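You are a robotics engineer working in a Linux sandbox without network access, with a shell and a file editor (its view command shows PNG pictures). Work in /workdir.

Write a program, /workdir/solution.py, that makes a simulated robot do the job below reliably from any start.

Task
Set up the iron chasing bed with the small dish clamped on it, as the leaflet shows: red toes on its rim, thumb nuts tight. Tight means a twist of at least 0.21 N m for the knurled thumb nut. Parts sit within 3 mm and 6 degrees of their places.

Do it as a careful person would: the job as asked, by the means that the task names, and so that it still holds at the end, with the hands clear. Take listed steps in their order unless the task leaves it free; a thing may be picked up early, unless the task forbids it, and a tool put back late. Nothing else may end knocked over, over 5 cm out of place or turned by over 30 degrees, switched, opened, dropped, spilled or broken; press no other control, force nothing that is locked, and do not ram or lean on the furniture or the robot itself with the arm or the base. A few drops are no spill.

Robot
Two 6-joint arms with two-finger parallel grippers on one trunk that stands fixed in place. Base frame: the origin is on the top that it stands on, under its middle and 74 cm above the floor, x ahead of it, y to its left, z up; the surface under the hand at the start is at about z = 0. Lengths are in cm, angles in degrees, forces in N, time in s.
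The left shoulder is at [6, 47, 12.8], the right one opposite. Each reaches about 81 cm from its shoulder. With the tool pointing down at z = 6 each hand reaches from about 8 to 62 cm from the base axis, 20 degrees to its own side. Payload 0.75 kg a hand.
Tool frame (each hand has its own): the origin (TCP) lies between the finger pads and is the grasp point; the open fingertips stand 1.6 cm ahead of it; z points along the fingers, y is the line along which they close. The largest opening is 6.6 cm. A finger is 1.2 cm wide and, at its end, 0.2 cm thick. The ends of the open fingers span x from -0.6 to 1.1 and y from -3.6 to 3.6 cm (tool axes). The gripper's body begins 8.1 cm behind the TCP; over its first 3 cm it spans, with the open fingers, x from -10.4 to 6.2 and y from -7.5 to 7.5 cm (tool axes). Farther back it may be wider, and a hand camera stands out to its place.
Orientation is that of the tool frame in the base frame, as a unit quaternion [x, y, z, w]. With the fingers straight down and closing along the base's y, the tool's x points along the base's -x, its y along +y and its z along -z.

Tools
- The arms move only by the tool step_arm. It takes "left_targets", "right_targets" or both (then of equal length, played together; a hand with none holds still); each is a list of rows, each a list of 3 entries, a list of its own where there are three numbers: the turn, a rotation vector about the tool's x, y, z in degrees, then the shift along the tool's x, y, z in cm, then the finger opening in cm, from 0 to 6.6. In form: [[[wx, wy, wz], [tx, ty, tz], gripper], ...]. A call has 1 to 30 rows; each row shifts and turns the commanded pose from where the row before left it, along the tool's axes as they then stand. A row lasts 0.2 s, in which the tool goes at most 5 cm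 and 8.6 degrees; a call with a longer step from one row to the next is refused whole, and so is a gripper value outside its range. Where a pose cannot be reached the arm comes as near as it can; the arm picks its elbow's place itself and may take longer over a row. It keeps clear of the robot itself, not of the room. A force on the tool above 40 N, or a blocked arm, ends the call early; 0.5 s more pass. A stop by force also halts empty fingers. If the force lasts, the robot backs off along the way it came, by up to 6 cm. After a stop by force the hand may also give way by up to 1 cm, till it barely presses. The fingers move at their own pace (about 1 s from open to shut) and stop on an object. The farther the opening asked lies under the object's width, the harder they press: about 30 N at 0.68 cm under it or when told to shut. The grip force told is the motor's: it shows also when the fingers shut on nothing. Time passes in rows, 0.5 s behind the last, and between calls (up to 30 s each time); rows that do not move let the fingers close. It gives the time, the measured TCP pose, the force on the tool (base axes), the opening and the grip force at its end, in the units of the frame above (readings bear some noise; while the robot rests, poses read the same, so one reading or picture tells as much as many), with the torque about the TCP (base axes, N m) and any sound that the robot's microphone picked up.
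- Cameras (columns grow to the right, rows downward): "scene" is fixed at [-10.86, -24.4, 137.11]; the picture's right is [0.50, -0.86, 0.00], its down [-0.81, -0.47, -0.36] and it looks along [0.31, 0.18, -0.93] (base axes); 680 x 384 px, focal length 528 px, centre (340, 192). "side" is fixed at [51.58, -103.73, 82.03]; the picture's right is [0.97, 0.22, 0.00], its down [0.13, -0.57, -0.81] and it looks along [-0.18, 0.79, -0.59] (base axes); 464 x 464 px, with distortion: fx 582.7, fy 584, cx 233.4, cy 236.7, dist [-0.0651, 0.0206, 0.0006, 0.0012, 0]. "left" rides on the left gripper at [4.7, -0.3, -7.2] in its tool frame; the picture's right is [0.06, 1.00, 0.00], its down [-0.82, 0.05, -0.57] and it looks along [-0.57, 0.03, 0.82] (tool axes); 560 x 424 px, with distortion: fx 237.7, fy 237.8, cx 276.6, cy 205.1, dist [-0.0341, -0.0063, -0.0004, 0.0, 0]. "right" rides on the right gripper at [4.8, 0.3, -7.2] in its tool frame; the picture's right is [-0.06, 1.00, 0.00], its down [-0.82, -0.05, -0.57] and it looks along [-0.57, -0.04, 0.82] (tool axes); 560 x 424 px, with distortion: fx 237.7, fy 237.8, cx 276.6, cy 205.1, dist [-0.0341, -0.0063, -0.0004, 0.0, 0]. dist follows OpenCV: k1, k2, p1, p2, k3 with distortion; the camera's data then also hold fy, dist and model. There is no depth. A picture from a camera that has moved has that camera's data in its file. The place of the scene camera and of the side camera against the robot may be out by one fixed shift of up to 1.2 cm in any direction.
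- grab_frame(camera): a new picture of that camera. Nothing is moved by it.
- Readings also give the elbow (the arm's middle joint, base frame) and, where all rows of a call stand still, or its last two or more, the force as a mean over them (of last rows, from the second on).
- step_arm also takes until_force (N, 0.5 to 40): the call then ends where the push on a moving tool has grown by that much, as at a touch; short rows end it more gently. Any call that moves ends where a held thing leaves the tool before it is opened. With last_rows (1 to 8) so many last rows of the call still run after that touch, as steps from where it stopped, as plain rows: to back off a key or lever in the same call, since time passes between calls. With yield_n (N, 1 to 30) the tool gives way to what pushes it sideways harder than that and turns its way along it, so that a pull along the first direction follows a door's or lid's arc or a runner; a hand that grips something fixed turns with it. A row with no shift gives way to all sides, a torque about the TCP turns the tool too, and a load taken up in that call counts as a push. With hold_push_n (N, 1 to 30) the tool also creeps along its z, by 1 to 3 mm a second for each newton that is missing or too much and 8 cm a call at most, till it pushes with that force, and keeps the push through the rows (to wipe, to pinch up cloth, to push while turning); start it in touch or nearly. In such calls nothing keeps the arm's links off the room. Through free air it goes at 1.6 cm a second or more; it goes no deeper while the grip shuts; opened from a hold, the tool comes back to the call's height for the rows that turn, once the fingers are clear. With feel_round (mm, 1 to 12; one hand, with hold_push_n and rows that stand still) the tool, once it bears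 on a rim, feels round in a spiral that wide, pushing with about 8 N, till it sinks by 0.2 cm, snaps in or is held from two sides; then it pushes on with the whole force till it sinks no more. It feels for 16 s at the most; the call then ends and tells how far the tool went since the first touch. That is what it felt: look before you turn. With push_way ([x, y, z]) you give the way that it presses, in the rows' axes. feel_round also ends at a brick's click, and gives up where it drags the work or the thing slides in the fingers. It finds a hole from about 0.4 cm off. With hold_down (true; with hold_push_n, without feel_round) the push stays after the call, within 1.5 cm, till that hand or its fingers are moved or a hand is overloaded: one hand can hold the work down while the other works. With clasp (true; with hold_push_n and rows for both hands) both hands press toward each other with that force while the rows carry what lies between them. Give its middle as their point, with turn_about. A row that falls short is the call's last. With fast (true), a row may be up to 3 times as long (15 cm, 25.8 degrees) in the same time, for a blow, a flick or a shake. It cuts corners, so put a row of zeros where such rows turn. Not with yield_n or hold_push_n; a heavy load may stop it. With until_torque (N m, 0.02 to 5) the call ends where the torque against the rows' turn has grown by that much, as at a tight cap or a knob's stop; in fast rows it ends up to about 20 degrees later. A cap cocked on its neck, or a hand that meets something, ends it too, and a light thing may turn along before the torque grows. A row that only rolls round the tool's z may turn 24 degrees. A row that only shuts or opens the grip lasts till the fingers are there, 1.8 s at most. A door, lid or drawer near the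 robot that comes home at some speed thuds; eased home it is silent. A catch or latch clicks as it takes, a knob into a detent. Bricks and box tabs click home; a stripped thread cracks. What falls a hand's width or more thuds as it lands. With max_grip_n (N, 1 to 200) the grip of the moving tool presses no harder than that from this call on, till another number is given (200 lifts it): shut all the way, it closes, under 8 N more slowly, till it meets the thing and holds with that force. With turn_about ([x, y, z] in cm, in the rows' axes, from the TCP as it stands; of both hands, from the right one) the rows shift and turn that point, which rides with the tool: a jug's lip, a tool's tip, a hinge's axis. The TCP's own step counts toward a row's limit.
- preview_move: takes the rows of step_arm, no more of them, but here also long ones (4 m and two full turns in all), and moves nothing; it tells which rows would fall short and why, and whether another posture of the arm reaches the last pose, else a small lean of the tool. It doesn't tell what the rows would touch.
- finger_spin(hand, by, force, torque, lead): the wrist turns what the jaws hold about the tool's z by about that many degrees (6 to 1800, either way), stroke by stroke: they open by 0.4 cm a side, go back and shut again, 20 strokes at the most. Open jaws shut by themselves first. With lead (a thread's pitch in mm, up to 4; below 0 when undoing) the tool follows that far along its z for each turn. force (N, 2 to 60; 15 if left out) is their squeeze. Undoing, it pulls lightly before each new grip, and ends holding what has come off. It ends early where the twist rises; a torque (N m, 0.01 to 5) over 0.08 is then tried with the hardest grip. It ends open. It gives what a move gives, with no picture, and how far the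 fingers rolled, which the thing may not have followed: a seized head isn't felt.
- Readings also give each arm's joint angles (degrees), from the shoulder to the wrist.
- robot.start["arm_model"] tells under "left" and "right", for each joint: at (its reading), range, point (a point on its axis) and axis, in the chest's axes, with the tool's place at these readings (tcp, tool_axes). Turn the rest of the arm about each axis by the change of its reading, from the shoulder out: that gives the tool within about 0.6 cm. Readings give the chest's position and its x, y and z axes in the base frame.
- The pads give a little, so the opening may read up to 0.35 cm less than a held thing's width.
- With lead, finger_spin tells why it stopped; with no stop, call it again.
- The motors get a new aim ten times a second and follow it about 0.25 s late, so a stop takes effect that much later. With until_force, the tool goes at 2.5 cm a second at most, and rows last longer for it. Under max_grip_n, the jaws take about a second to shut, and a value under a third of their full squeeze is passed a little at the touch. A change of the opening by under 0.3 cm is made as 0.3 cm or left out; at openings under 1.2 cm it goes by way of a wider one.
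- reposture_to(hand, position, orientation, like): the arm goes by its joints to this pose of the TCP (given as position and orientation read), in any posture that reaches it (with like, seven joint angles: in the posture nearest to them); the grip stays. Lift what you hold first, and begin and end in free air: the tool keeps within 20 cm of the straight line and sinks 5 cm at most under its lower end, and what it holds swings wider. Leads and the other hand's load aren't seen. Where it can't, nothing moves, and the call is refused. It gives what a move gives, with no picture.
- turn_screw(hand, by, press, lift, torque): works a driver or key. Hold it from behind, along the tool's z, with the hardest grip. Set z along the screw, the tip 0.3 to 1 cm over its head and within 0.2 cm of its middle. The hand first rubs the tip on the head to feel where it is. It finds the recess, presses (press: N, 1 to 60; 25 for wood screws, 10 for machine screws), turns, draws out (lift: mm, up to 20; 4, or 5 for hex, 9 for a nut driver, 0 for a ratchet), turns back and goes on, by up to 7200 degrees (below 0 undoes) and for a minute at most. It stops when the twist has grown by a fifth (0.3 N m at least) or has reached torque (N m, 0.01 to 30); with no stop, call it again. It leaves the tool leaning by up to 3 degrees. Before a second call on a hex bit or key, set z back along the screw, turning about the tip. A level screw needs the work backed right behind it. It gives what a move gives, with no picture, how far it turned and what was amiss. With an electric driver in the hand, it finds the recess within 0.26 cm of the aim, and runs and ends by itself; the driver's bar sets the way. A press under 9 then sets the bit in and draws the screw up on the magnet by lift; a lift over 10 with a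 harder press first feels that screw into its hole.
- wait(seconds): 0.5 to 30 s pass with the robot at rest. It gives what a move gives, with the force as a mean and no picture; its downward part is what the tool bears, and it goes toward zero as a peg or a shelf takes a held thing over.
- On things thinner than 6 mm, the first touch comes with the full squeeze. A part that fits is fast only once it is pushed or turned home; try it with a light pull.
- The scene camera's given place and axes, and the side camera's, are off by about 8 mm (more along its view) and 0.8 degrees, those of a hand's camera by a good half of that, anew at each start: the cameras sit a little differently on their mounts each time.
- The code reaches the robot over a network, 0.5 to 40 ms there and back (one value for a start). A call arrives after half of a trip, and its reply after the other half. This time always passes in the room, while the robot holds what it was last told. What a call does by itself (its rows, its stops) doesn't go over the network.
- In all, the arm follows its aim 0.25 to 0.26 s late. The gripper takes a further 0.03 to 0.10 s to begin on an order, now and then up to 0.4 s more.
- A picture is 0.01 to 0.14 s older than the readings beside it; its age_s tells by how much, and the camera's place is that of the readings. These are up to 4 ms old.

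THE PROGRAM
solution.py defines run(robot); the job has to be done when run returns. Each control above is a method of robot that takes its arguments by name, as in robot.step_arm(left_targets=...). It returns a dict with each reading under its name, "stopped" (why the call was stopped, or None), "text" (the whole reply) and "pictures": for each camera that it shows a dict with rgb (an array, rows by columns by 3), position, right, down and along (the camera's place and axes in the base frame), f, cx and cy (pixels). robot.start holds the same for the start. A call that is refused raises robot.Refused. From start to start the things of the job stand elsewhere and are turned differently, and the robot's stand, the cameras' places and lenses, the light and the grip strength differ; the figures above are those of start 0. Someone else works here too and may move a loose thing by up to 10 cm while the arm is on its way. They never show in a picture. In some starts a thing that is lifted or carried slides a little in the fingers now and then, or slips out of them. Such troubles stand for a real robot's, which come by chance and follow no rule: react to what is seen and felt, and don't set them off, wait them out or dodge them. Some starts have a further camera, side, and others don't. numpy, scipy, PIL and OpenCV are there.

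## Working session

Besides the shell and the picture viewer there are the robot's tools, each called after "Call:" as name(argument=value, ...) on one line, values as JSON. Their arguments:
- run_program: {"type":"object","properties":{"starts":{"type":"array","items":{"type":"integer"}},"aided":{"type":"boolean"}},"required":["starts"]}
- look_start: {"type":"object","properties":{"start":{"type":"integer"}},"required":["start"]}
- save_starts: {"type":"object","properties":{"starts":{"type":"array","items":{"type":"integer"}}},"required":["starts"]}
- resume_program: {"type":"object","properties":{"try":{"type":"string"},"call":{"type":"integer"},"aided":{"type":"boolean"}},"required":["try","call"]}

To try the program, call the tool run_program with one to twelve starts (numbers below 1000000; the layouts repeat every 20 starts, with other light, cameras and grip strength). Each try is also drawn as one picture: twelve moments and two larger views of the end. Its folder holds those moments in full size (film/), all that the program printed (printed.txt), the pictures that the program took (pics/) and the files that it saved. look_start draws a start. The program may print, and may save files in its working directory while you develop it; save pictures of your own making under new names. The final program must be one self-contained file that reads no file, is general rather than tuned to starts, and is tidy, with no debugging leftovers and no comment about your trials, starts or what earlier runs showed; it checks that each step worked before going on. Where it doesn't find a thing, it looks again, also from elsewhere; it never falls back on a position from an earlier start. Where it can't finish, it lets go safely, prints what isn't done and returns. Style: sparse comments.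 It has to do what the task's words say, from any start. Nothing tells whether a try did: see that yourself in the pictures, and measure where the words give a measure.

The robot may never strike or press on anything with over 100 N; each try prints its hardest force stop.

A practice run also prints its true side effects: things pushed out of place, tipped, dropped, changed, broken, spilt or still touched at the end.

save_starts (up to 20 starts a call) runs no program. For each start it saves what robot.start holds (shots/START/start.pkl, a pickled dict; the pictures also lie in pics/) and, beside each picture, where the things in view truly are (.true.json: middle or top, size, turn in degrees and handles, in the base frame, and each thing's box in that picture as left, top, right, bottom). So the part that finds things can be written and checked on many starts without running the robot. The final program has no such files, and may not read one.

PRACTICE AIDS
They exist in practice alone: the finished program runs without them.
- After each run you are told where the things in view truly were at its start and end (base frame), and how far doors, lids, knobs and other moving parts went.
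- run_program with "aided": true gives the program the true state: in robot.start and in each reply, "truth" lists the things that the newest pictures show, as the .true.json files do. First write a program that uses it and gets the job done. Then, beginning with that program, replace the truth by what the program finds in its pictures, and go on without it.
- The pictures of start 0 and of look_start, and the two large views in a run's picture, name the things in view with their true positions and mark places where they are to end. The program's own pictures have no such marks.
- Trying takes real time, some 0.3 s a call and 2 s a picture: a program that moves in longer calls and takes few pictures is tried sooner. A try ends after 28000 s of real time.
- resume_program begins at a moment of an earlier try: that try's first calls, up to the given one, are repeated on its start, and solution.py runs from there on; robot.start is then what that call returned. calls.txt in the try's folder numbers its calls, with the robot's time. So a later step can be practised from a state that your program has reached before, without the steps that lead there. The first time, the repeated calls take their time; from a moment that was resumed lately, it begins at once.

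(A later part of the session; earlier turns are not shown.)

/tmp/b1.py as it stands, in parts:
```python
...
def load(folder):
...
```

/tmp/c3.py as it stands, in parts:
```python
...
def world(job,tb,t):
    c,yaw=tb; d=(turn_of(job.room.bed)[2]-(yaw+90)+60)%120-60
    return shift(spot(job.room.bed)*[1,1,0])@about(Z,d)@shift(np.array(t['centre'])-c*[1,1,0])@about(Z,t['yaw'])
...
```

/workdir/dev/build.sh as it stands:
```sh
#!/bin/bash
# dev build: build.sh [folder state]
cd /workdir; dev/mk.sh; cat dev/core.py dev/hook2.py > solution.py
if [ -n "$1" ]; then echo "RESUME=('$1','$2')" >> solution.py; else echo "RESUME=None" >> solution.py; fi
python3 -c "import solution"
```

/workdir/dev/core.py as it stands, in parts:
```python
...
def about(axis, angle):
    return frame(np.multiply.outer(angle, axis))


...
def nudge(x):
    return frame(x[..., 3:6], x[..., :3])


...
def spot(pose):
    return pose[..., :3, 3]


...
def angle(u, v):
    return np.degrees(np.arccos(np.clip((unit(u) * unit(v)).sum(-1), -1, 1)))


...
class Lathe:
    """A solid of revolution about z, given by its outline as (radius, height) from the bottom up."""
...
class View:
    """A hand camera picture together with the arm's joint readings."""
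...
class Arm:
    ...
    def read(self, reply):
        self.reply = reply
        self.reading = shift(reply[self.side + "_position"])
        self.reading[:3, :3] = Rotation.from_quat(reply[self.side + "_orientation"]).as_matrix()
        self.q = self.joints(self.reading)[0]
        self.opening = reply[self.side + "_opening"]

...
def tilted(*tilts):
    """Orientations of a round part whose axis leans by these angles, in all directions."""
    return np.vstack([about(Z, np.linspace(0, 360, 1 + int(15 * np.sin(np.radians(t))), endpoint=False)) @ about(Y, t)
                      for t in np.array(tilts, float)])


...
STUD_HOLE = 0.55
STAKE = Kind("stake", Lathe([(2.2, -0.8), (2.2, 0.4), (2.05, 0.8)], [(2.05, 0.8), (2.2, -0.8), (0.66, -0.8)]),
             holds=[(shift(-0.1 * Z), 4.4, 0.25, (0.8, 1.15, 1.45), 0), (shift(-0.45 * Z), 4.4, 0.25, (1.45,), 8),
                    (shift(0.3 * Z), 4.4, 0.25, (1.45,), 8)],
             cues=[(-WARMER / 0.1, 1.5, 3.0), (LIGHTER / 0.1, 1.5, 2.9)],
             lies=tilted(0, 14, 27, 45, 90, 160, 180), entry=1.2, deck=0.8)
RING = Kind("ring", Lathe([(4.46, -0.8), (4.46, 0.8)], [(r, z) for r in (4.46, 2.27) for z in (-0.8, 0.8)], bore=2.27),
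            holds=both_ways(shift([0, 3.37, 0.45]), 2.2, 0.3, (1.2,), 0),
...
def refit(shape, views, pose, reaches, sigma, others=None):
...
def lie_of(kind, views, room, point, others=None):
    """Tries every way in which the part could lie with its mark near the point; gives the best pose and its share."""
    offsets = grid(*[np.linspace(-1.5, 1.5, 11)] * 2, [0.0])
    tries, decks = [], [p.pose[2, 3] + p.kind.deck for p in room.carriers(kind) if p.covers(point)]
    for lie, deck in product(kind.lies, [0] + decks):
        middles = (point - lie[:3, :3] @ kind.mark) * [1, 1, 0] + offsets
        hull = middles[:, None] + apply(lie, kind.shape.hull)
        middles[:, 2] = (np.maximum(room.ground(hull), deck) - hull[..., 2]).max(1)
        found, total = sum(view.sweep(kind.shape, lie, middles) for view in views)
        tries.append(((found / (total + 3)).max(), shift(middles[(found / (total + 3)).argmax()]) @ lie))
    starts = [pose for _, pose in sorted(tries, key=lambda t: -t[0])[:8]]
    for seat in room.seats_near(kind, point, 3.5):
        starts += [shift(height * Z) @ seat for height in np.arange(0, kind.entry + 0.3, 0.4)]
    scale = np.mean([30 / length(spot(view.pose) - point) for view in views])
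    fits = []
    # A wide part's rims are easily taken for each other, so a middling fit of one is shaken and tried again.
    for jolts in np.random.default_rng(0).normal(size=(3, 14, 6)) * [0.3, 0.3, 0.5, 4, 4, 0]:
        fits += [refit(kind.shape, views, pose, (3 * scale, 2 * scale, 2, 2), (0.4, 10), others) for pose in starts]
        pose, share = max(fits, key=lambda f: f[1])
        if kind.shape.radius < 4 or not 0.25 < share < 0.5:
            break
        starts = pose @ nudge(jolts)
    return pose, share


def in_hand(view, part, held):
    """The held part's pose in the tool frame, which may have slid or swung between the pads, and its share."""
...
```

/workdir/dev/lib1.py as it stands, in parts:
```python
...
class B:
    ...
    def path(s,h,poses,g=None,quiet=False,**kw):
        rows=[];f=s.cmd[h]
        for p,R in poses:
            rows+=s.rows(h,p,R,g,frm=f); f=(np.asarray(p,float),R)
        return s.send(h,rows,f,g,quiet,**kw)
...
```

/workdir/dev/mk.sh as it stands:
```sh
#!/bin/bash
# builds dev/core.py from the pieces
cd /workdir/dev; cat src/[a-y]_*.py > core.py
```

Call:
resume_program(try="027_start353", call=126, aided=true)

```text
start 353: the program ran to its end; ended at 1163 s after 573 calls; force stops 0; side effects: none; picture: runs/028_start353/film.png
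truly, at the start (base frame, cm): iron chasing bed middle [29.0, 12.3, 4.7], turned 86.0 degrees; round steel stake middle [36.2, -19.3, 1.8], turned 33.0 degrees; wooden backing ring middle [38.8, -10.4, 1.8], turned -92.0 degrees; small scribed dish middle [36.0, 39.4, 2.0], turned -164.0 degrees; clamp pillar middle [19.0, 32.7, 2.8], turned -12.0 degrees; red-toed clamp finger middle [29.3, -13.2, 1.5], turned -45.0 degrees; clamp pillar middle [23.6, 38.0, 2.8], turned -152.0 degrees; red-toed clamp finger middle [30.5, -28.6, 1.1], turned 140.0 degrees; clamp pillar middle [18.1, 44.1, 2.8], turned -56.0 degrees; red-toed clamp finger middle [38.0, -28.3, 1.3], turned 55.0 degrees; knurled thumb nut middle [17.8, -26.4, 1.9], turned -17.0 degrees; knurled thumb nut middle [10.9, -8.5, 0.9], turned -148.0 degrees; knurled thumb nut middle [13.2, -18.4, 0.9], turned -175.0 degrees; beige felt board middle [30.9, 10.4, 0.5], turned -92.0 degrees; leaflet middle [59.3, 8.1, 13.3], turned -90.0 degrees
truly, at the end (base frame, cm): iron chasing bed middle [29.0, 12.3, 4.7], turned 86.0 degrees; round steel stake middle [29.0, 12.4, 3.6], turned 156.0 degrees; wooden backing ring middle [28.9, 12.4, 3.6], turned 142.0 degrees; small scribed dish middle [36.0, 39.4, 2.0], turned -164.0 degrees; clamp pillar middle [19.0, 32.7, 2.8], turned -12.0 degrees; red-toed clamp finger middle [29.3, -13.2, 1.5], turned -45.0 degrees; clamp pillar middle [23.6, 38.0, 2.8], turned -152.0 degrees; red-toed clamp finger middle [30.5, -28.6, 1.1], turned 140.0 degrees; clamp pillar middle [18.1, 44.1, 2.8], turned -56.0 degrees; red-toed clamp finger middle [38.0, -28.4, 1.3], turned 55.0 degrees; knurled thumb nut middle [17.8, -26.3, 1.9], turned -17.0 degrees; knurled thumb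 nut middle [10.9, -8.5, 0.9], turned -148.0 degrees; knurled thumb nut middle [13.2, -18.4, 0.9], turned -175.0 degrees; beige felt board middle [30.9, 10.4, 0.5], turned -92.0 degrees; leaflet middle [59.3, 8.1, 13.3], turned -90.0 degrees
the stake cannot be gripped where it lies | the stake cannot be gripped where it lies | the stake does not go onto its seat | the stake is no longer where it was | the left arm was held up: stopped in row 4 (left hand): the held thing left the tool; the commanded pose is now the measured one
```

```bash
cd /workdir; cut -c1-175 runs/028_start353/log.txt | head -120
```

```text
  126 lie_of stake [43.66 -6.4   3.01] sh 0.20 T[3.98 3.58 0.51] tilt 85/159
  126 take_stock missing [('stake', 1)] cpu 3
  174 lie_of stake [16.86 34.62  2.87] sh 0.35 T[-22.82  44.61   0.37] tilt 81/159
  174 take_stock missing [] cpu 23
== 0 call 174 cpu 23
  182 lie_of stake [40.03 -9.99  2.36] sh 0.63 T[ 0.36 -0.   -0.14] tilt 157/159
the stake cannot be gripped where it lies
  198 lie_of stake [ 42.7  -25.6    2.14] sh 0.18 T[  3.03 -15.61  -0.36] tilt 10/159
  198 take_stock missing [('stake', 1)] cpu 31
  247 lie_of stake [43.68 41.06  3.34] sh 0.24 T[ 4.   51.04  0.84] tilt 90/159
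  253 lie_of stake [44.78 45.96  3.23] sh 0.15 T[ 5.1  55.94  0.73] tilt 47/159
  253 take_stock missing [] cpu 51
  261 lie_of stake [ 40.   -10.     2.36] sh 0.64 T[ 0.32 -0.01 -0.14] tilt 158/159
the stake cannot be gripped where it lies
  282 lie_of stake [46.69 13.29  2.49] sh 0.27 T[ 7.01 23.27 -0.01] tilt 86/159
  288 lie_of stake [41.08 10.74  4.86] sh 0.17 T[ 1.41 20.72  2.36] tilt 96/159
  288 take_stock missing [('stake', 1)] cpu 60
  337 lie_of pillar [23.35 38.19  2.88] sh 0.59 T[-0.19 -0.05  0.08] tilt 1/0
  343 lie_of stake [16.91 18.95  3.08] sh 0.35 T[-22.77  28.94   0.58] tilt 91/159
  343 take_stock missing [] cpu 80
  351 lie_of stake [39.96 -9.98  2.43] sh 0.64 T[ 0.28  0.01 -0.07] tilt 158/159
  351 choose stake right cost 57.2 final False open 6.0 tilt 7->15 from [39.96 -9.98  2.43] to [19.5 -4.5  1.8] q [73. 48. 63. -3. 85. -0.]
  355 refit sh 0.62 d [ 0.16  0.17 -0.17]
  362 pick held 4.03 F 33.0
  365 in_hand sh 0.67 d [0.01 0.01 0.06] [ 0.1 -0.3  0.1] op 4.03 T[ 0.18  0.05 -0.42] tilt 180/178
  375 lie_of stake [19.53 -4.56  2.08] sh 0.48 T[0.15 0.   0.28] tilt 8/180
  375 choose stake right cost 3.4 final True open 6.0 tilt 15->23 from [19.53 -4.56  2.08] to [28.9  12.53  3.6 ] q [ 65.  63.  34.  12.  66. 142.]
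  379 refit sh 0.62 d [0.04 0.04 0.03]
  383 pick held 4.34 F 33.2
  387 in_hand sh 0.75 d [0.07 0.   0.14] [0.1 7.7 0.1] op 4.34 T[ 0.03 -0.11  0.23] tilt 7/173
  387 refit sh 0.55 d [ 0.04  0.05 -0.02]
  388 slide miss [-0.07 -0.15 -0.49] z 6.75
  389 slide miss [ 0.03 -0.09  0.54] z 6.98
  396 settle miss [-0.04 -0.01 -0.09]
  397 slide miss [0.16 0.21 0.93] z 6.17
  398 slide miss [ 0.06 -0.01 -0.26] z 6.38
  399 in_hand sh 0.78 d [ 0.01  0.01 -0.04] [-0.3 -0.7 -0. ] op 4.34 T[ 0.08 -0.03  0.27] tilt 2/180
  399 refit sh 0.56 d [ 0.03  0.05 -0.07]
  400 slide miss [ 0.14 -0.08 -0.17] z 6.17
  402 settle miss [-0.01  0.01 -0.11]
  403 slide miss [0.06 0.15 1.02] z 6.16
  404 slide miss [-0.    0.03 -0.39] z 6.15
  405 in_hand sh 0.79 d [-0. -0.  0.] [-0.  -0.6 -0.1] op 4.34 T[0.08 0.04 0.25] tilt 2/180
  405 refit sh 0.55 d [0.02 0.04 0.02]
  406 slide miss [0.02 0.06 0.59] z 7.04
  411 settle miss [-0.02  0.01 -0.05]
  412 slide miss [0.07 0.2  0.9 ] z 6.16
  413 slide miss [-0.03 -0.11 -0.1 ] z 6.56
  414 in_hand sh 0.74 d [-0.    0.01 -0.02] [-0.2 -0.3 -0.1] op 4.34 T[0.12 0.05 0.25] tilt 1/179
  414 refit sh 0.55 d [0.05 0.11 0.19]
  415 slide miss [0.01 0.02 0.53] z 7.14
  420 settle miss [ 0.01 -0.02 -0.12]
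  421 slide miss [0.02 0.06 0.73] z 6.14
  422 slide miss [-0.07 -0.1  -0.09] z 6.55
  423 in_hand sh 0.77 d [ 0.01  0.01 -0.03] [-0.2  1.3 -0. ] op 4.34 T[ 0.09 -0.03  0.27] tilt 2/179
  423 refit sh 0.54 d [0.03 0.02 0.01]
  424 slide miss [-0.3  -0.08 -0.05] z 6.17
  426 settle miss [-0.03 -0.01 -0.08]
  427 slide miss [0.11 0.3  1.56] z 6.12
  428 slide miss [ 0.08 -0.03 -0.46] z 6.13
  429 in_hand sh 0.74 d [-0.02 -0.01  0.  ] [ 0.1 -1.  -0. ] op 4.34 T[0.06 0.06 0.26] tilt 2/179
  429 refit sh 0.58 d [0.02 0.01 0.03]
  430 in_hand sh 0.75 d [ 0.01 -0.   -0.02] [-0.   0.5 -0. ] op 4.34 T[0.06 0.06 0.28] tilt 2/179
  430 refit sh 0.57 d [0.02 0.02 0.03]
  431 slide miss [ 0.13 -0.23 -0.21] z 6.17
  433 settle miss [0.   0.   0.02]
  434 slide miss [0.19 0.17 0.93] z 6.11
  435 slide miss [0.01 0.14 0.31] z 6.88
  436 in_hand sh 0.78 d [-0.01 -0.   -0.  ] [-0.  -1.3 -0. ] op 4.34 T[ 0.11 -0.05  0.25] tilt 2/179
  436 refit sh 0.55 d [0.02 0.04 0.04]
  437 slide miss [ 0.17  0.06 -0.29] z 6.12
  442 settle miss [0.01 0.01 0.08]
  443 slide miss [0.1  0.11 0.9 ] z 6.10
  444 slide miss [-0.06 -0.04 -0.05] z 6.55
  445 in_hand sh 0.75 d [-0.01  0.   -0.01] [-0.1 -0.6 -0.1] op 4.31 T[0.08 0.02 0.2 ] tilt 1/179
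  445 refit sh 0.57 d [0.03 0.02 0.03]
  446 slide miss [ 0.1  -0.06  0.08] z 6.46
  448 settle miss [-0.02  0.04  0.13]
  449 slide miss [0.03 0.21 0.89] z 6.07
  450 slide miss [-0.02  0.03  0.11] z 6.68
  451 in_hand sh 0.77 d [-0. -0. -0.] [-0.1 -0.4 -0. ] op 4.31 T[ 0.11 -0.04  0.25] tilt 1/179
  451 refit sh 0.56 d [0.01 0.05 0.03]
  452 slide miss [-0.19  0.02 -0.27] z 6.10
  459 settle miss [-0.04  0.    0.07]
  460 slide miss [0.08 0.18 0.89] z 6.06
  461 slide miss [-0.04 -0.11 -0.36] z 6.20
  462 in_hand sh 0.79 d [-0.   -0.   -0.01] [-0.  -0.4 -0. ] op 4.31 T[ 0.05 -0.06  0.27] tilt 1/179
  462 refit sh 0.57 d [0.07 0.05 0.05]
  463 slide miss [-0.05 -0.01  0.83] z 7.19
  464 settle miss [-0.03 -0.01 -0.05]
  465 slide miss [0.13 0.29 0.86] z 6.02
  466 slide miss [ 0.07 -0.03 -0.32] z 6.20
  467 in_hand sh 0.79 d [-0.   -0.   -0.01] [ 0.  -0.5  0. ] op 4.31 T[0.08 0.01 0.19] tilt 1/179
  467 refit sh 0.55 d [0.01 0.04 0.03]
  468 slide miss [ 0.08  0.09 -0.23] z 6.06
  472 settle miss [-0.02  0.02  0.08]
  473 slide miss [0.19 0.37 0.93] z 6.02
  474 slide miss [-0.02 -0.14 -0.41] z 6.10
  475 in_hand sh 0.77 d [ 0.   -0.   -0.03] [ 0.  -0.8 -0. ] op 4.31 T[ 0.14 -0.08  0.24] tilt 1/179
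  475 refit sh 0.55 d [0.06 0.13 0.05]
  476 slide miss [-0.2  -0.15 -0.19] z 6.11
  484 settle miss [-0.01 -0.    0.22]
  485 slide miss [0.09 0.41 0.86] z 5.96
  486 slide miss [-0.06 -0.09 -0.37] z 6.09
  487 in_hand sh 0.79 d [-0.    0.   -0.03] [ 0.  -1.1  0. ] op 4.31 T[ 0.11 -0.04  0.25] tilt 0/177
  487 refit sh 0.57 d [0.03 0.01 0.04]
  488 slide miss [-0.06  0.06  0.23] z 6.44
  496 settle miss [-0.06 -0.07 -0.04]
  497 slide miss [0.17 0.38 0.96] z 5.96
  498 slide miss [ 0.03 -0.01 -0.23] z 6.23
the stake does not go onto its seat
  516 check_bed [28.9  12.53  2.8 ] [ 0.    0.   55.93]
  522 lie_of stake [19.88 -4.55  1.68] sh 0.47 T[ 0.29 -0.1  -0.12] tilt 179/180
  522 choose stake left cost 38.0 final False open 6.0 tilt 45->45 from [19.88 -4.55  1.68] to [ 9.  10.5  2.2] q [-74.  50.  70. -20.  99. -24.]
  527 refit sh 0.44 d [-0.17 -0.02  0.1 ]
  532 pick held 4.34 F 32.9
  536 in_hand sh 0.38 d [0.13 0.02 0.19] [-0.3  2.3  0.1] op 4.28 T[ 0.09 -0.14  0.  ] tilt 88/89
  546 lie_of stake [ 9.64 10.44  2.15] sh 0.33 T[ 0.04 -0.21  0.05] tilt 83/81
the stake is no longer where it was
  563 lie_of stake [17.08 31.07  2.73] sh 0.37 T[ 7.48 20.42  0.63] tilt 89/81
```

```bash
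cd /workdir; cut -c1-175 runs/028_start353/log.txt | tail -n +121
```

```text
  569 lie_of stake [17.87 19.86  3.32] sh 0.20 T[8.26 9.21 1.22] tilt 93/81
  575 lie_of stake [15.27  5.72  3.18] sh 0.34 T[ 5.67 -4.94  1.08] tilt 83/81
  581 lie_of stake [ 9.63 10.44  2.13] sh 0.49 T[ 0.02 -0.22  0.03] tilt 80/81
  581 take_stock missing [] cpu 109
  587 lie_of stake [ 9.65 10.4   2.08] sh 0.40 T[ 0.05 -0.25 -0.02] tilt 82/81
  587 choose stake left cost 11.0 final True open 6.0 tilt 52->30 from [ 9.65 10.4   2.08] to [28.9  12.53  3.6 ] q [-56.  52.  58.  -3.  99.  -5.]
  591 refit sh 0.54 d [ 0.1  -0.06  0.08]
  598 pick held 4.31 F 33.4
   # 600 stopped in row 4 (left hand): the held thing left the tool; the commanded pose is now the measured one
the left arm was held up: stopped in row 4 (left hand): the held thing left the tool; the commanded pose is now the measured one
  612 take_stock missing [] cpu 121
  618 lie_of stake [11.4   8.97  0.84] sh 0.66 T[ 0.1  -0.18  0.04] tilt 1/0
  618 choose stake left cost 0.9 final True open 6.0 tilt 0->0 from [11.4   8.97  0.84] to [28.9  12.53  3.6 ] q [-57.  30.  89.   0.  60.  -7.]
  622 refit sh 0.57 d [ 0.01 -0.02 -0.  ]
  626 pick held 4.19 F 33.1
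  629 in_hand sh 0.59 d [-0.08 -0.01  0.01] [ 0.2 -0.1 -0. ] op 4.19 T[ 0.06 -0.1   0.01] tilt 0/1
  629 refit sh 0.44 d [ 0.01  0.03 -0.02]
  630 slide miss [-0.05  0.03 -0.07] z 6.03
  632 settle miss [-0.04  0.02 -0.07]
  633 slide miss [ 0.03 -0.04  0.1 ] z 5.00
  634 slide miss [ 0.06 -0.08  0.38] z 4.66
  635 in_hand sh 0.64 d [-0. -0. -0.] [ 0.1 -0.1 -0. ] op 4.19 T[ 0.16 -0.06  0.04] tilt 1/0
  635 refit sh 0.37 d [-0.03  0.02 -0.  ]
  638 refit sh 0.43 d [ 0.02 -0.02  0.01]
  638 misplacement 1 off [ 0.   -0.06  0.07] turn 1.1 sh 0.64 seat-T[ 0.  0. -0.] tilt 0/0
== 1 call 638 cpu 124
  646 lie_of ring [ 39.74 -10.12   1.99] sh 0.64 T[0.26 0.06 0.19] tilt 0/0
  646 choose ring right cost 6.2 final True open 3.8 tilt 15->15 from [ 39.74 -10.12   1.99] to [28.9  12.53  4.5 ] q [ 69.  63.  29.   6.  76. 149.]
  650 refit sh 0.65 d [ 0.04  0.01 -0.1 ]
  657 pick held 2.2 F 32.7
  661 in_hand sh 0.58 d [-0.04  0.01  0.11] [-0.1 -1.9  0.2] op 2.2 T[ 0.14 -0.08 -0.08] tilt 2/0
  661 refit sh 0.56 d [-0.02  0.07  0.01]
  662 slide miss [0.09 0.01 0.06] z 7.14
  663 settle miss [-0.03 -0.02  0.05]
  664 slide miss [ 0.03 -0.    0.28] z 6.04
  665 in_hand sh 0.64 d [-0.  0. -0.] [-0.  -0.2  0. ] op 2.2 T[ 0.12 -0.04 -0.03] tilt 0/2
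  665 refit sh 0.58 d [0.01 0.03 0.  ]
  668 refit sh 0.60 d [0.02 0.03 0.04]
  668 misplacement 1 off [ 0.02  0.03 -0.13] turn 1.8 sh 0.67 seat-T[ 0.1 -0.1 -0. ] tilt 0/0
== end call 670 cpu 128
```

```bash
cd /workdir; python3 - <<'E'
def sub(f,a,b):
    p='dev/src/'+f; s=open(p).read(); assert s.count(a)==1,(f,a); open(p,'w').write(s.replace(a,b))
sub('f_parts.py','lies=tilted(0, 14, 27, 45, 90, 160, 180), entry=1.2, deck=0.8)\n','lies=tilted(0, 14, 27, 45, 90), entry=1.2, deck=0.8)\nSOCKET = Lathe([(0.66, 0.7), (0.66, 0.8)], [(0.66, 0.8)])\n')
sub('h_find.py','''        starts = pose @ nudge(jolts)
    return pose, share
''','''        starts = pose @ nudge(jolts)
    if kind is STAKE and pose[2, 2] > 0.7 and refit(SOCKET, views, pose, (3, 2, 2), (0.1, 1))[1] > 0.3:
        pose = pose @ about(X, 180.0)
    return pose, share
''')
E
dev/mk.sh; awk 'length>120' dev/core.py
cat > /tmp/d4.py <<'E'
import sys; sys.path.insert(0,'/tmp')
from c3 import *
import glob
for folder in sys.argv[1:]:
    if folder.startswith('028'):
        L=pickle.load(open(f'/workdir/runs/{folder}/log.pkl','rb')); _,job,_,_=load('027_start353'); _,job,state,_=load('027_start353'); state('0'); P=L['pics']
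        files=sorted((f for f in glob.glob(f'/workdir/runs/{folder}/pics/*.png') if not f.split('/')[-1].startswith('000')),key=lambda f:int(f.split('/')[-1].split('_')[0]))[-len(P):]
        view=lambda i:View(getattr(job,P[i]['cam']),dict(P[i]['pic'],rgb=cv2.imread(files[i])[...,::-1]),P[i]['reply'][P[i]['cam']+'_opening'])
    else:
        L,job,state,view=load(folder); P=L['pics']; state('0')
    room=job.room; n0,n1=L['states']['0']['n'],L['states'].get('1',L['states']['end'])['n']; tb=L['states']['0']['tb']
    idx=[i for i,p in enumerate(P) if n0<p['n']<n1 and p['tag'].endswith('choose/examine')]
    out=[]
    for a,b in list(zip(idx[::2],idx[1::2]))[:9]:
        T=[t for t in P[b]['truth'] if 'stake' in t['name']]
        if not T: continue
        w=spot(world(job,tb,T[0])); vs=[view(a),view(b)]; pose,sh=lie_of(STAKE,vs,room,w+[0.3,-0.3,0])
        up=pose if pose[2,2]>0 else pose@about(X,180.)
        out.append(f'{angle(pose[:3,2],Z):.0f}/{T[0]["tilt"]} sh {sh:.2f} sock {refit(SOCKET,vs,up,(3,2,2),(0.1,1))[1]:.2f}')
    print(folder,' | '.join(out))
E
ls -d runs/02[24678]_*/log.pkl | cut -d/ -f2 | OMP_NUM_THREADS=1 timeout 560 xargs -P2 -n7 python3 /tmp/d4.py
```

```text
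022_start302 22/22 sh 0.54 sock 0.02
022_start306 0/0 sh 0.63 sock 0.02
022_start307 0/0 sh 0.56 sock 0.05
022_start308 1/0 sh 0.44 sock 0.03
022_start310 1/0 sh 0.60 sock 0.01
022_start311 1/0 sh 0.69 sock 0.02
022_start312 0/0 sh 0.65 sock 0.01
022_start313 1/0 sh 0.70 sock 0.01
022_start314 2/0 sh 0.48 sock 0.02
022_start316 1/0 sh 0.47 sock 0.05
022_start318 0/0 sh 0.68 sock 0.03 | 1/0 sh 0.68 sock 0.01
022_start333 1/0 sh 0.70 sock 0.01
024_start320 2/0 sh 0.47 sock 0.02
024_start321 1/0 sh 0.62 sock 0.03
024_start322 23/22 sh 0.62 sock 0.02 | 1/0 sh 0.67 sock 0.02
024_start323 0/0 sh 0.73 sock 0.01
024_start325 23/22 sh 0.49 sock 0.02
024_start328 1/0 sh 0.64 sock 0.06 | 2/0 sh 0.57 sock 0.03
024_start329 22/21 sh 0.51 sock 0.04
024_start335 0/0 sh 0.72 sock 0.02
024_start336 1/0 sh 0.57 sock 0.03
024_start337 27/25 sh 0.60 sock 0.04
024_start338 1/0 sh 0.59 sock 0.00 | 2/0 sh 0.49 sock 0.02
024_start339 2/0 sh 0.62 sock 0.03
026_start340 0/0 sh 0.69 sock 0.04
026_start341 2/0 sh 0.69 sock 0.02 | 1/0 sh 0.60 sock 0.06
026_start342 22/22 sh 0.51 sock 0.03
026_start343 0/0 sh 0.67 sock 0.03 | 1/0 sh 0.71 sock 0.01
026_start344 0/0 sh 0.59 sock 0.01
026_start345 22/22 sh 0.54 sock 0.02
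026_start346 0/0 sh 0.58 sock 0.03
026_start347 1/0 sh 0.49 sock 0.03 | 30/30 sh 0.42 sock 0.04
026_start348 0/0 sh 0.51 sock 0.03
026_start349 23/21 sh 0.40 sock 0.02
026_start350 1/0 sh 0.55 sock 0.04 | 1/0 sh 0.65 sock 0.02
026_start351 0/0 sh 0.59 sock 0.05
027_start351 1/0 sh 0.60 sock 0.04 | 0/0 sh 0.63 sock 0.03
027_start352 0/0 sh 0.70 sock 0.01 | 1/0 sh 0.67 sock 0.05
027_start353 1/0 sh 0.68 sock 0.01
027_start354 1/0 sh 0.71 sock 0.03 | 0/0 sh 0.62 sock 0.01
027_start355 0/0 sh 0.73 sock 0.02
027_start356 2/0 sh 0.60 sock 0.01
027_start357 25/25 sh 0.66 sock 0.05
027_start358 0/0 sh 0.52 sock 0.03
027_start359 1/0 sh 0.74 sock 0.01
027_start360 2/0 sh 0.58 sock 0.02
027_start361 2/0 sh 0.61 sock 0.01
027_start362 23/22 sh 0.68 sock 0.04
028_start353 170/159 sh 0.50 sock 0.49 | 170/159 sh 0.51 sock 0.54 | 167/159 sh 0.50 sock 0.57 | 173/180 sh 0.48 sock 0.42 | 174/180 sh 0.38 sock 0.60 | 83/81 sh 0.33 sock 0.02 | 82/81 sh 0.40 sock 0.20 | 1/0 sh 0.67 sock 0.00
```

```bash
cd /workdir; python3 - <<'E'
def sub(f,a,b):
    p='dev/src/'+f; s=open(p).read(); assert s.count(a)==1,(f,a); open(p,'w').write(s.replace(a,b))
sub('f_parts.py','lies=tilted(0, 14, 27, 45, 90), entry','lies=tilted(0, 14, 27, 45, 90, 160, 180), entry')
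sub('h_find.py','''    fits = []
    # A wide''','''
    def fitted(start):
        return refit(kind.shape, views, start, (3 * scale, 2 * scale, 2, 2), (0.4, 10), others)

    fits = []
    # A wide''')
sub('h_find.py','''        fits += [refit(kind.shape, views, pose, (3 * scale, 2 * scale, 2, 2), (0.4, 10), others) for pose in starts]
''','''        fits += map(fitted, starts)
''')
sub('h_find.py','''(0.1, 1))[1] > 0.3:
        pose = pose @ about(X, 180.0)
''','''(0.1, 1))[1] > 0.25:
        return max([fitted(pose @ about(X, 180.0))] + [f for f in fits if f[0][2, 2] < -0.7], key=lambda f: f[1])
''')
E
dev/mk.sh; awk 'length>120' dev/core.py; python3 /tmp/d4.py 028_start353; sed -i 's/(2.2, -0.8), (0.66, -0.8)\]/(2.15, -0.8), (0.66, -0.8)]/' dev/core.py;  python3 /tmp/d4.py 028_start353 027_start357 027_start358 027_start362 026_start349 026_start347 026_start348 024_start320; dev/mk.sh; grep -n "def lie_of" -A34 dev/core.py
```

```text
028_start353 157/159 sh 0.55 sock 0.55 | 158/159 sh 0.56 sock 0.60 | 157/159 sh 0.57 sock 0.59 | 176/180 sh 0.47 sock 0.40 | 179/180 sh 0.47 sock 0.62 | 83/81 sh 0.33 sock 0.02 | 82/81 sh 0.40 sock 0.20 | 1/0 sh 0.67 sock 0.00
028_start353 158/159 sh 0.61 sock 0.52 | 158/159 sh 0.59 sock 0.57 | 157/159 sh 0.58 sock 0.57 | 177/180 sh 0.55 sock 0.38 | 179/180 sh 0.60 sock 0.64 | 87/81 sh 0.31 sock 0.27 | 82/81 sh 0.46 sock 0.21 | 1/0 sh 0.76 sock 0.00
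027_start357 26/25 sh 0.71 sock 0.05
027_start358 1/0 sh 0.61 sock 0.04
027_start362 23/22 sh 0.77 sock 0.04
026_start349 16/21 sh 0.45 sock 0.02
026_start347 1/0 sh 0.59 sock 0.03 | 31/30 sh 0.49 sock 0.04
026_start348 0/0 sh 0.60 sock 0.03
024_start320 3/0 sh 0.58 sock 0.02
1027:def lie_of(kind, views, room, point, others=None):
1028-    """Tries every way in which the part could lie with its mark near the point; gives the best pose and its share."""
1029-    offsets = grid(*[np.linspace(-1.5, 1.5, 11)] * 2, [0.0])
1030-    tries, decks = [], [p.pose[2, 3] + p.kind.deck for p in room.carriers(kind) if p.covers(point)]
1031-    for lie, deck in product(kind.lies, [0] + decks):
1032-        middles = (point - lie[:3, :3] @ kind.mark) * [1, 1, 0] + offsets
1033-        hull = middles[:, None] + apply(lie, kind.shape.hull)
1034-        middles[:, 2] = (np.maximum(room.ground(hull), deck) - hull[..., 2]).max(1)
1035-        found, total = sum(view.sweep(kind.shape, lie, middles) for view in views)
1036-        tries.append(((found / (total + 3)).max(), shift(middles[(found / (total + 3)).argmax()]) @ lie))
1037-    starts = [pose for _, pose in sorted(tries, key=lambda t: -t[0])[:8]]
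1038-    for seat in room.seats_near(kind, point, 3.5):
1039-        starts += [shift(height * Z) @ seat for height in np.arange(0, kind.entry + 0.3, 0.4)]
1040-    scale = np.mean([30 / length(spot(view.pose) - point) for view in views])
1041-
1042-    def fitted(start):
1043-        return refit(kind.shape, views, start, (3 * scale, 2 * scale, 2, 2), (0.4, 10), others)
1044-
1045-    fits = []
1046-    # A wide part's rims are easily taken for each other, so a middling fit of one is shaken and tried again.
1047-    for jolts in np.random.default_rng(0).normal(size=(3, 14, 6)) * [0.3, 0.3, 0.5, 4, 4, 0]:
1048-        fits += map(fitted, starts)
1049-        pose, share = max(fits, key=lambda f: f[1])
1050-        if kind.shape.radius < 4 or not 0.25 < share < 0.5:
1051-            break
1052-        starts = pose @ nudge(jolts)
1053-    if kind is STAKE and pose[2, 2] > 0.7 and refit(SOCKET, views, pose, (3, 2, 2), (0.1, 1))[1] > 0.25:
1054-        return max([fitted(pose @ about(X, 180.0))] + [f for f in fits if f[0][2, 2] < -0.7], key=lambda f: f[1])
1055-    return pose, share
1056-
1057-
1058-def in_hand(view, part, held):
1059-    """The held part's pose in the tool frame, which may have slid or swung between the pads, and its share."""
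1060-    def poses_of(x):
1061-        return (inv(view.arm.mount) @ nudge(x) @ held)[..., None, :, :]
```

```bash
cd /workdir; cat > /tmp/d5.py <<'E'
import sys; sys.path.insert(0,'/tmp')
from c3 import *
import glob
cases=[]
for f in sorted(glob.glob('/workdir/runs/02[2467]_*/log.pkl')):
    folder=f.split('/')[-2]; L,job,state,view=load(folder); P=L['pics']; state('0'); n0=L['states']['0']['n']; tb=L['states']['0']['tb']
    idx=[i for i,p in enumerate(P) if n0<p['n'] and p['tag'].endswith('choose/examine')][:2]
    T=[t for t in P[idx[1]]['truth'] if 'stake' in t['name']]
    if T:
        vs=[view(i) for i in idx]; w=spot(world(job,tb,T[0])); cases.append((vs,lie_of(STAKE,vs,job.room,w)[0],w,T[0]['tilt']))
for rb,zb,rt in((2.2,-.8,2.05),(2.15,-.8,2.05),(2.1,-.8,2.05),(2.05,-.8,2.05),(2.2,-.7,2.05),(2.15,-.75,2.05),(2.12,-.8,2.1),(2.12,-.8,2.0)):
    s=Lathe([(2.2,-0.8),(2.2,0.4),(rt,0.8)],[(rt,0.8),(rb,zb),(0.66,-0.8)]); r=[]
    for vs,pose,w,t in cases:
        p,sh=refit(s,vs,pose,(4,3,2,2),(0.4,10)); r.append((sh,p[2,3]-w[2],abs(angle(p[:3,2],Z)-t)))
    r=np.array(r); print(rb,zb,rt,r.mean(0),r[:,0].min().round(2),r.std(0))
E
python3 /tmp/d5.py
```

```text
2.2 -0.8 2.05 [0.6  0.05 0.86] 0.4 [0.08 0.09 0.61]
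2.15 -0.8 2.05 [0.71 0.05 0.86] 0.44 [0.1  0.1  0.64]
2.1 -0.8 2.05 [0.71 0.05 0.85] 0.44 [0.1  0.1  0.64]
2.05 -0.8 2.05 [0.71 0.05 0.85] 0.44 [0.1  0.1  0.64]
2.2 -0.7 2.05 [0.62 0.05 0.81] 0.4 [0.09 0.1  0.58]
2.15 -0.75 2.05 [0.71 0.05 0.86] 0.44 [0.1  0.1  0.64]
2.12 -0.8 2.1 [ 0.56 -0.04  3.08] 0.43 [0.05 0.1  1.14]
2.12 -0.8 2.0 [0.56 0.13 2.81] 0.37 [0.07 0.1  1.25]
```

```bash
cd /workdir; sed -n 411,422p runs/027_start352/calls.txt | cut -c1-140; grep -n "^==" runs/027_start352/log.txt; dev/build.sh 027_start352 4; sed -i 's/DROPS=4/DROPS=0/' solution.py
```

```text
411 686.4 s preview_move
412 689.1 s step_arm
413 690.2 s step_arm
414 691.8 s step_arm
415 693.7 s step_arm
416 693.8 s preview_move
417 695.9 s step_arm
418 695.9 s grab_frame
419 696.0 s preview_move
420 699.0 s step_arm
421 699.0 s grab_frame
422 699.1 s preview_move
6:== 0 call 105 cpu 22
28:== 1 call 168 cpu 28
47:== 2 call 226 cpu 34
83:== 3 call 335 cpu 65
111:== 4 call 395 cpu 77
160:== end call 1057 cpu 198
```

Call:
resume_program(try="027_start352", call=418, aided=true)

```text
start 352: the program ran to its end; ended at 988 s after 170 calls; force stops 0; side effects: none; picture: runs/029_start352/film.png
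truly, at the start (base frame, cm): iron chasing bed middle [35.3, 12.5, 4.7], turned -90.0 degrees; round steel stake middle [35.5, -11.7, 1.8], turned -155.0 degrees; wooden backing ring middle [46.0, -9.4, 1.8], turned 103.0 degrees; small scribed dish middle [38.1, 36.7, 2.0], turned -171.0 degrees; clamp pillar middle [15.5, 18.4, 1.8], turned -62.0 degrees; red-toed clamp finger middle [47.1, -20.4, 1.5], turned 168.0 degrees; clamp pillar middle [24.2, 28.2, 2.8], turned 37.0 degrees; red-toed clamp finger middle [35.1, -24.4, 1.5], turned 39.0 degrees; clamp pillar middle [24.2, 45.4, 2.8], turned -73.0 degrees; red-toed clamp finger middle [45.5, -26.3, 1.2], turned -130.0 degrees; knurled thumb nut middle [21.6, -5.9, 1.9], turned 49.0 degrees; knurled thumb nut middle [27.8, -29.8, 0.9], turned 69.0 degrees; knurled thumb nut middle [16.5, -21.0, 0.9], turned 110.0 degrees; beige felt board middle [35.3, 12.5, 0.5], turned -90.0 degrees; leaflet middle [64.7, 2.3, 13.3], turned -90.0 degrees
truly, at the end (base frame, cm): iron chasing bed middle [35.3, 12.4, 4.7], turned -90.0 degrees; round steel stake middle [35.3, 12.4, 3.6], turned -120.0 degrees; wooden backing ring middle [35.4, 12.5, 3.6], turned 173.0 degrees; small scribed dish middle [35.2, 12.4, 5.4], turned 139.0 degrees; clamp pillar middle [43.7, 12.4, 4.6], turned 9.0 degrees; red-toed clamp finger middle [47.1, -20.4, 1.5], turned 168.0 degrees; clamp pillar middle [31.1, 19.7, 4.6], turned -6.0 degrees; red-toed clamp finger middle [35.1, -24.4, 1.5], turned 39.0 degrees; clamp pillar middle [31.0, 5.1, 4.6], turned -128.0 degrees; red-toed clamp finger middle [45.5, -26.4, 1.2], turned -130.0 degrees; knurled thumb nut middle [21.6, -5.9, 1.9], turned 49.0 degrees; knurled thumb nut middle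 [27.8, -29.8, 0.9], turned 69.0 degrees; knurled thumb nut middle [16.5, -21.0, 0.9], turned 110.0 degrees; beige felt board middle [35.3, 12.4, 0.5], turned -90.0 degrees
```

```bash
cd /workdir; dev/mk.sh; cp dev/core.py solution.py; cp dev/core.py dev/old/final_v5.py; python3 -c "import solution"; awk 'length>120' solution.py | wc -l; grep -nE "truth|open\(|pickle|RESUME" solution.py; python3 -m pyflakes solution.py 2>&1 | head; ls runs | grep -E "start4[0-9][0-9]$"
```

```text
0
python3.13: No module named pyflakes
```

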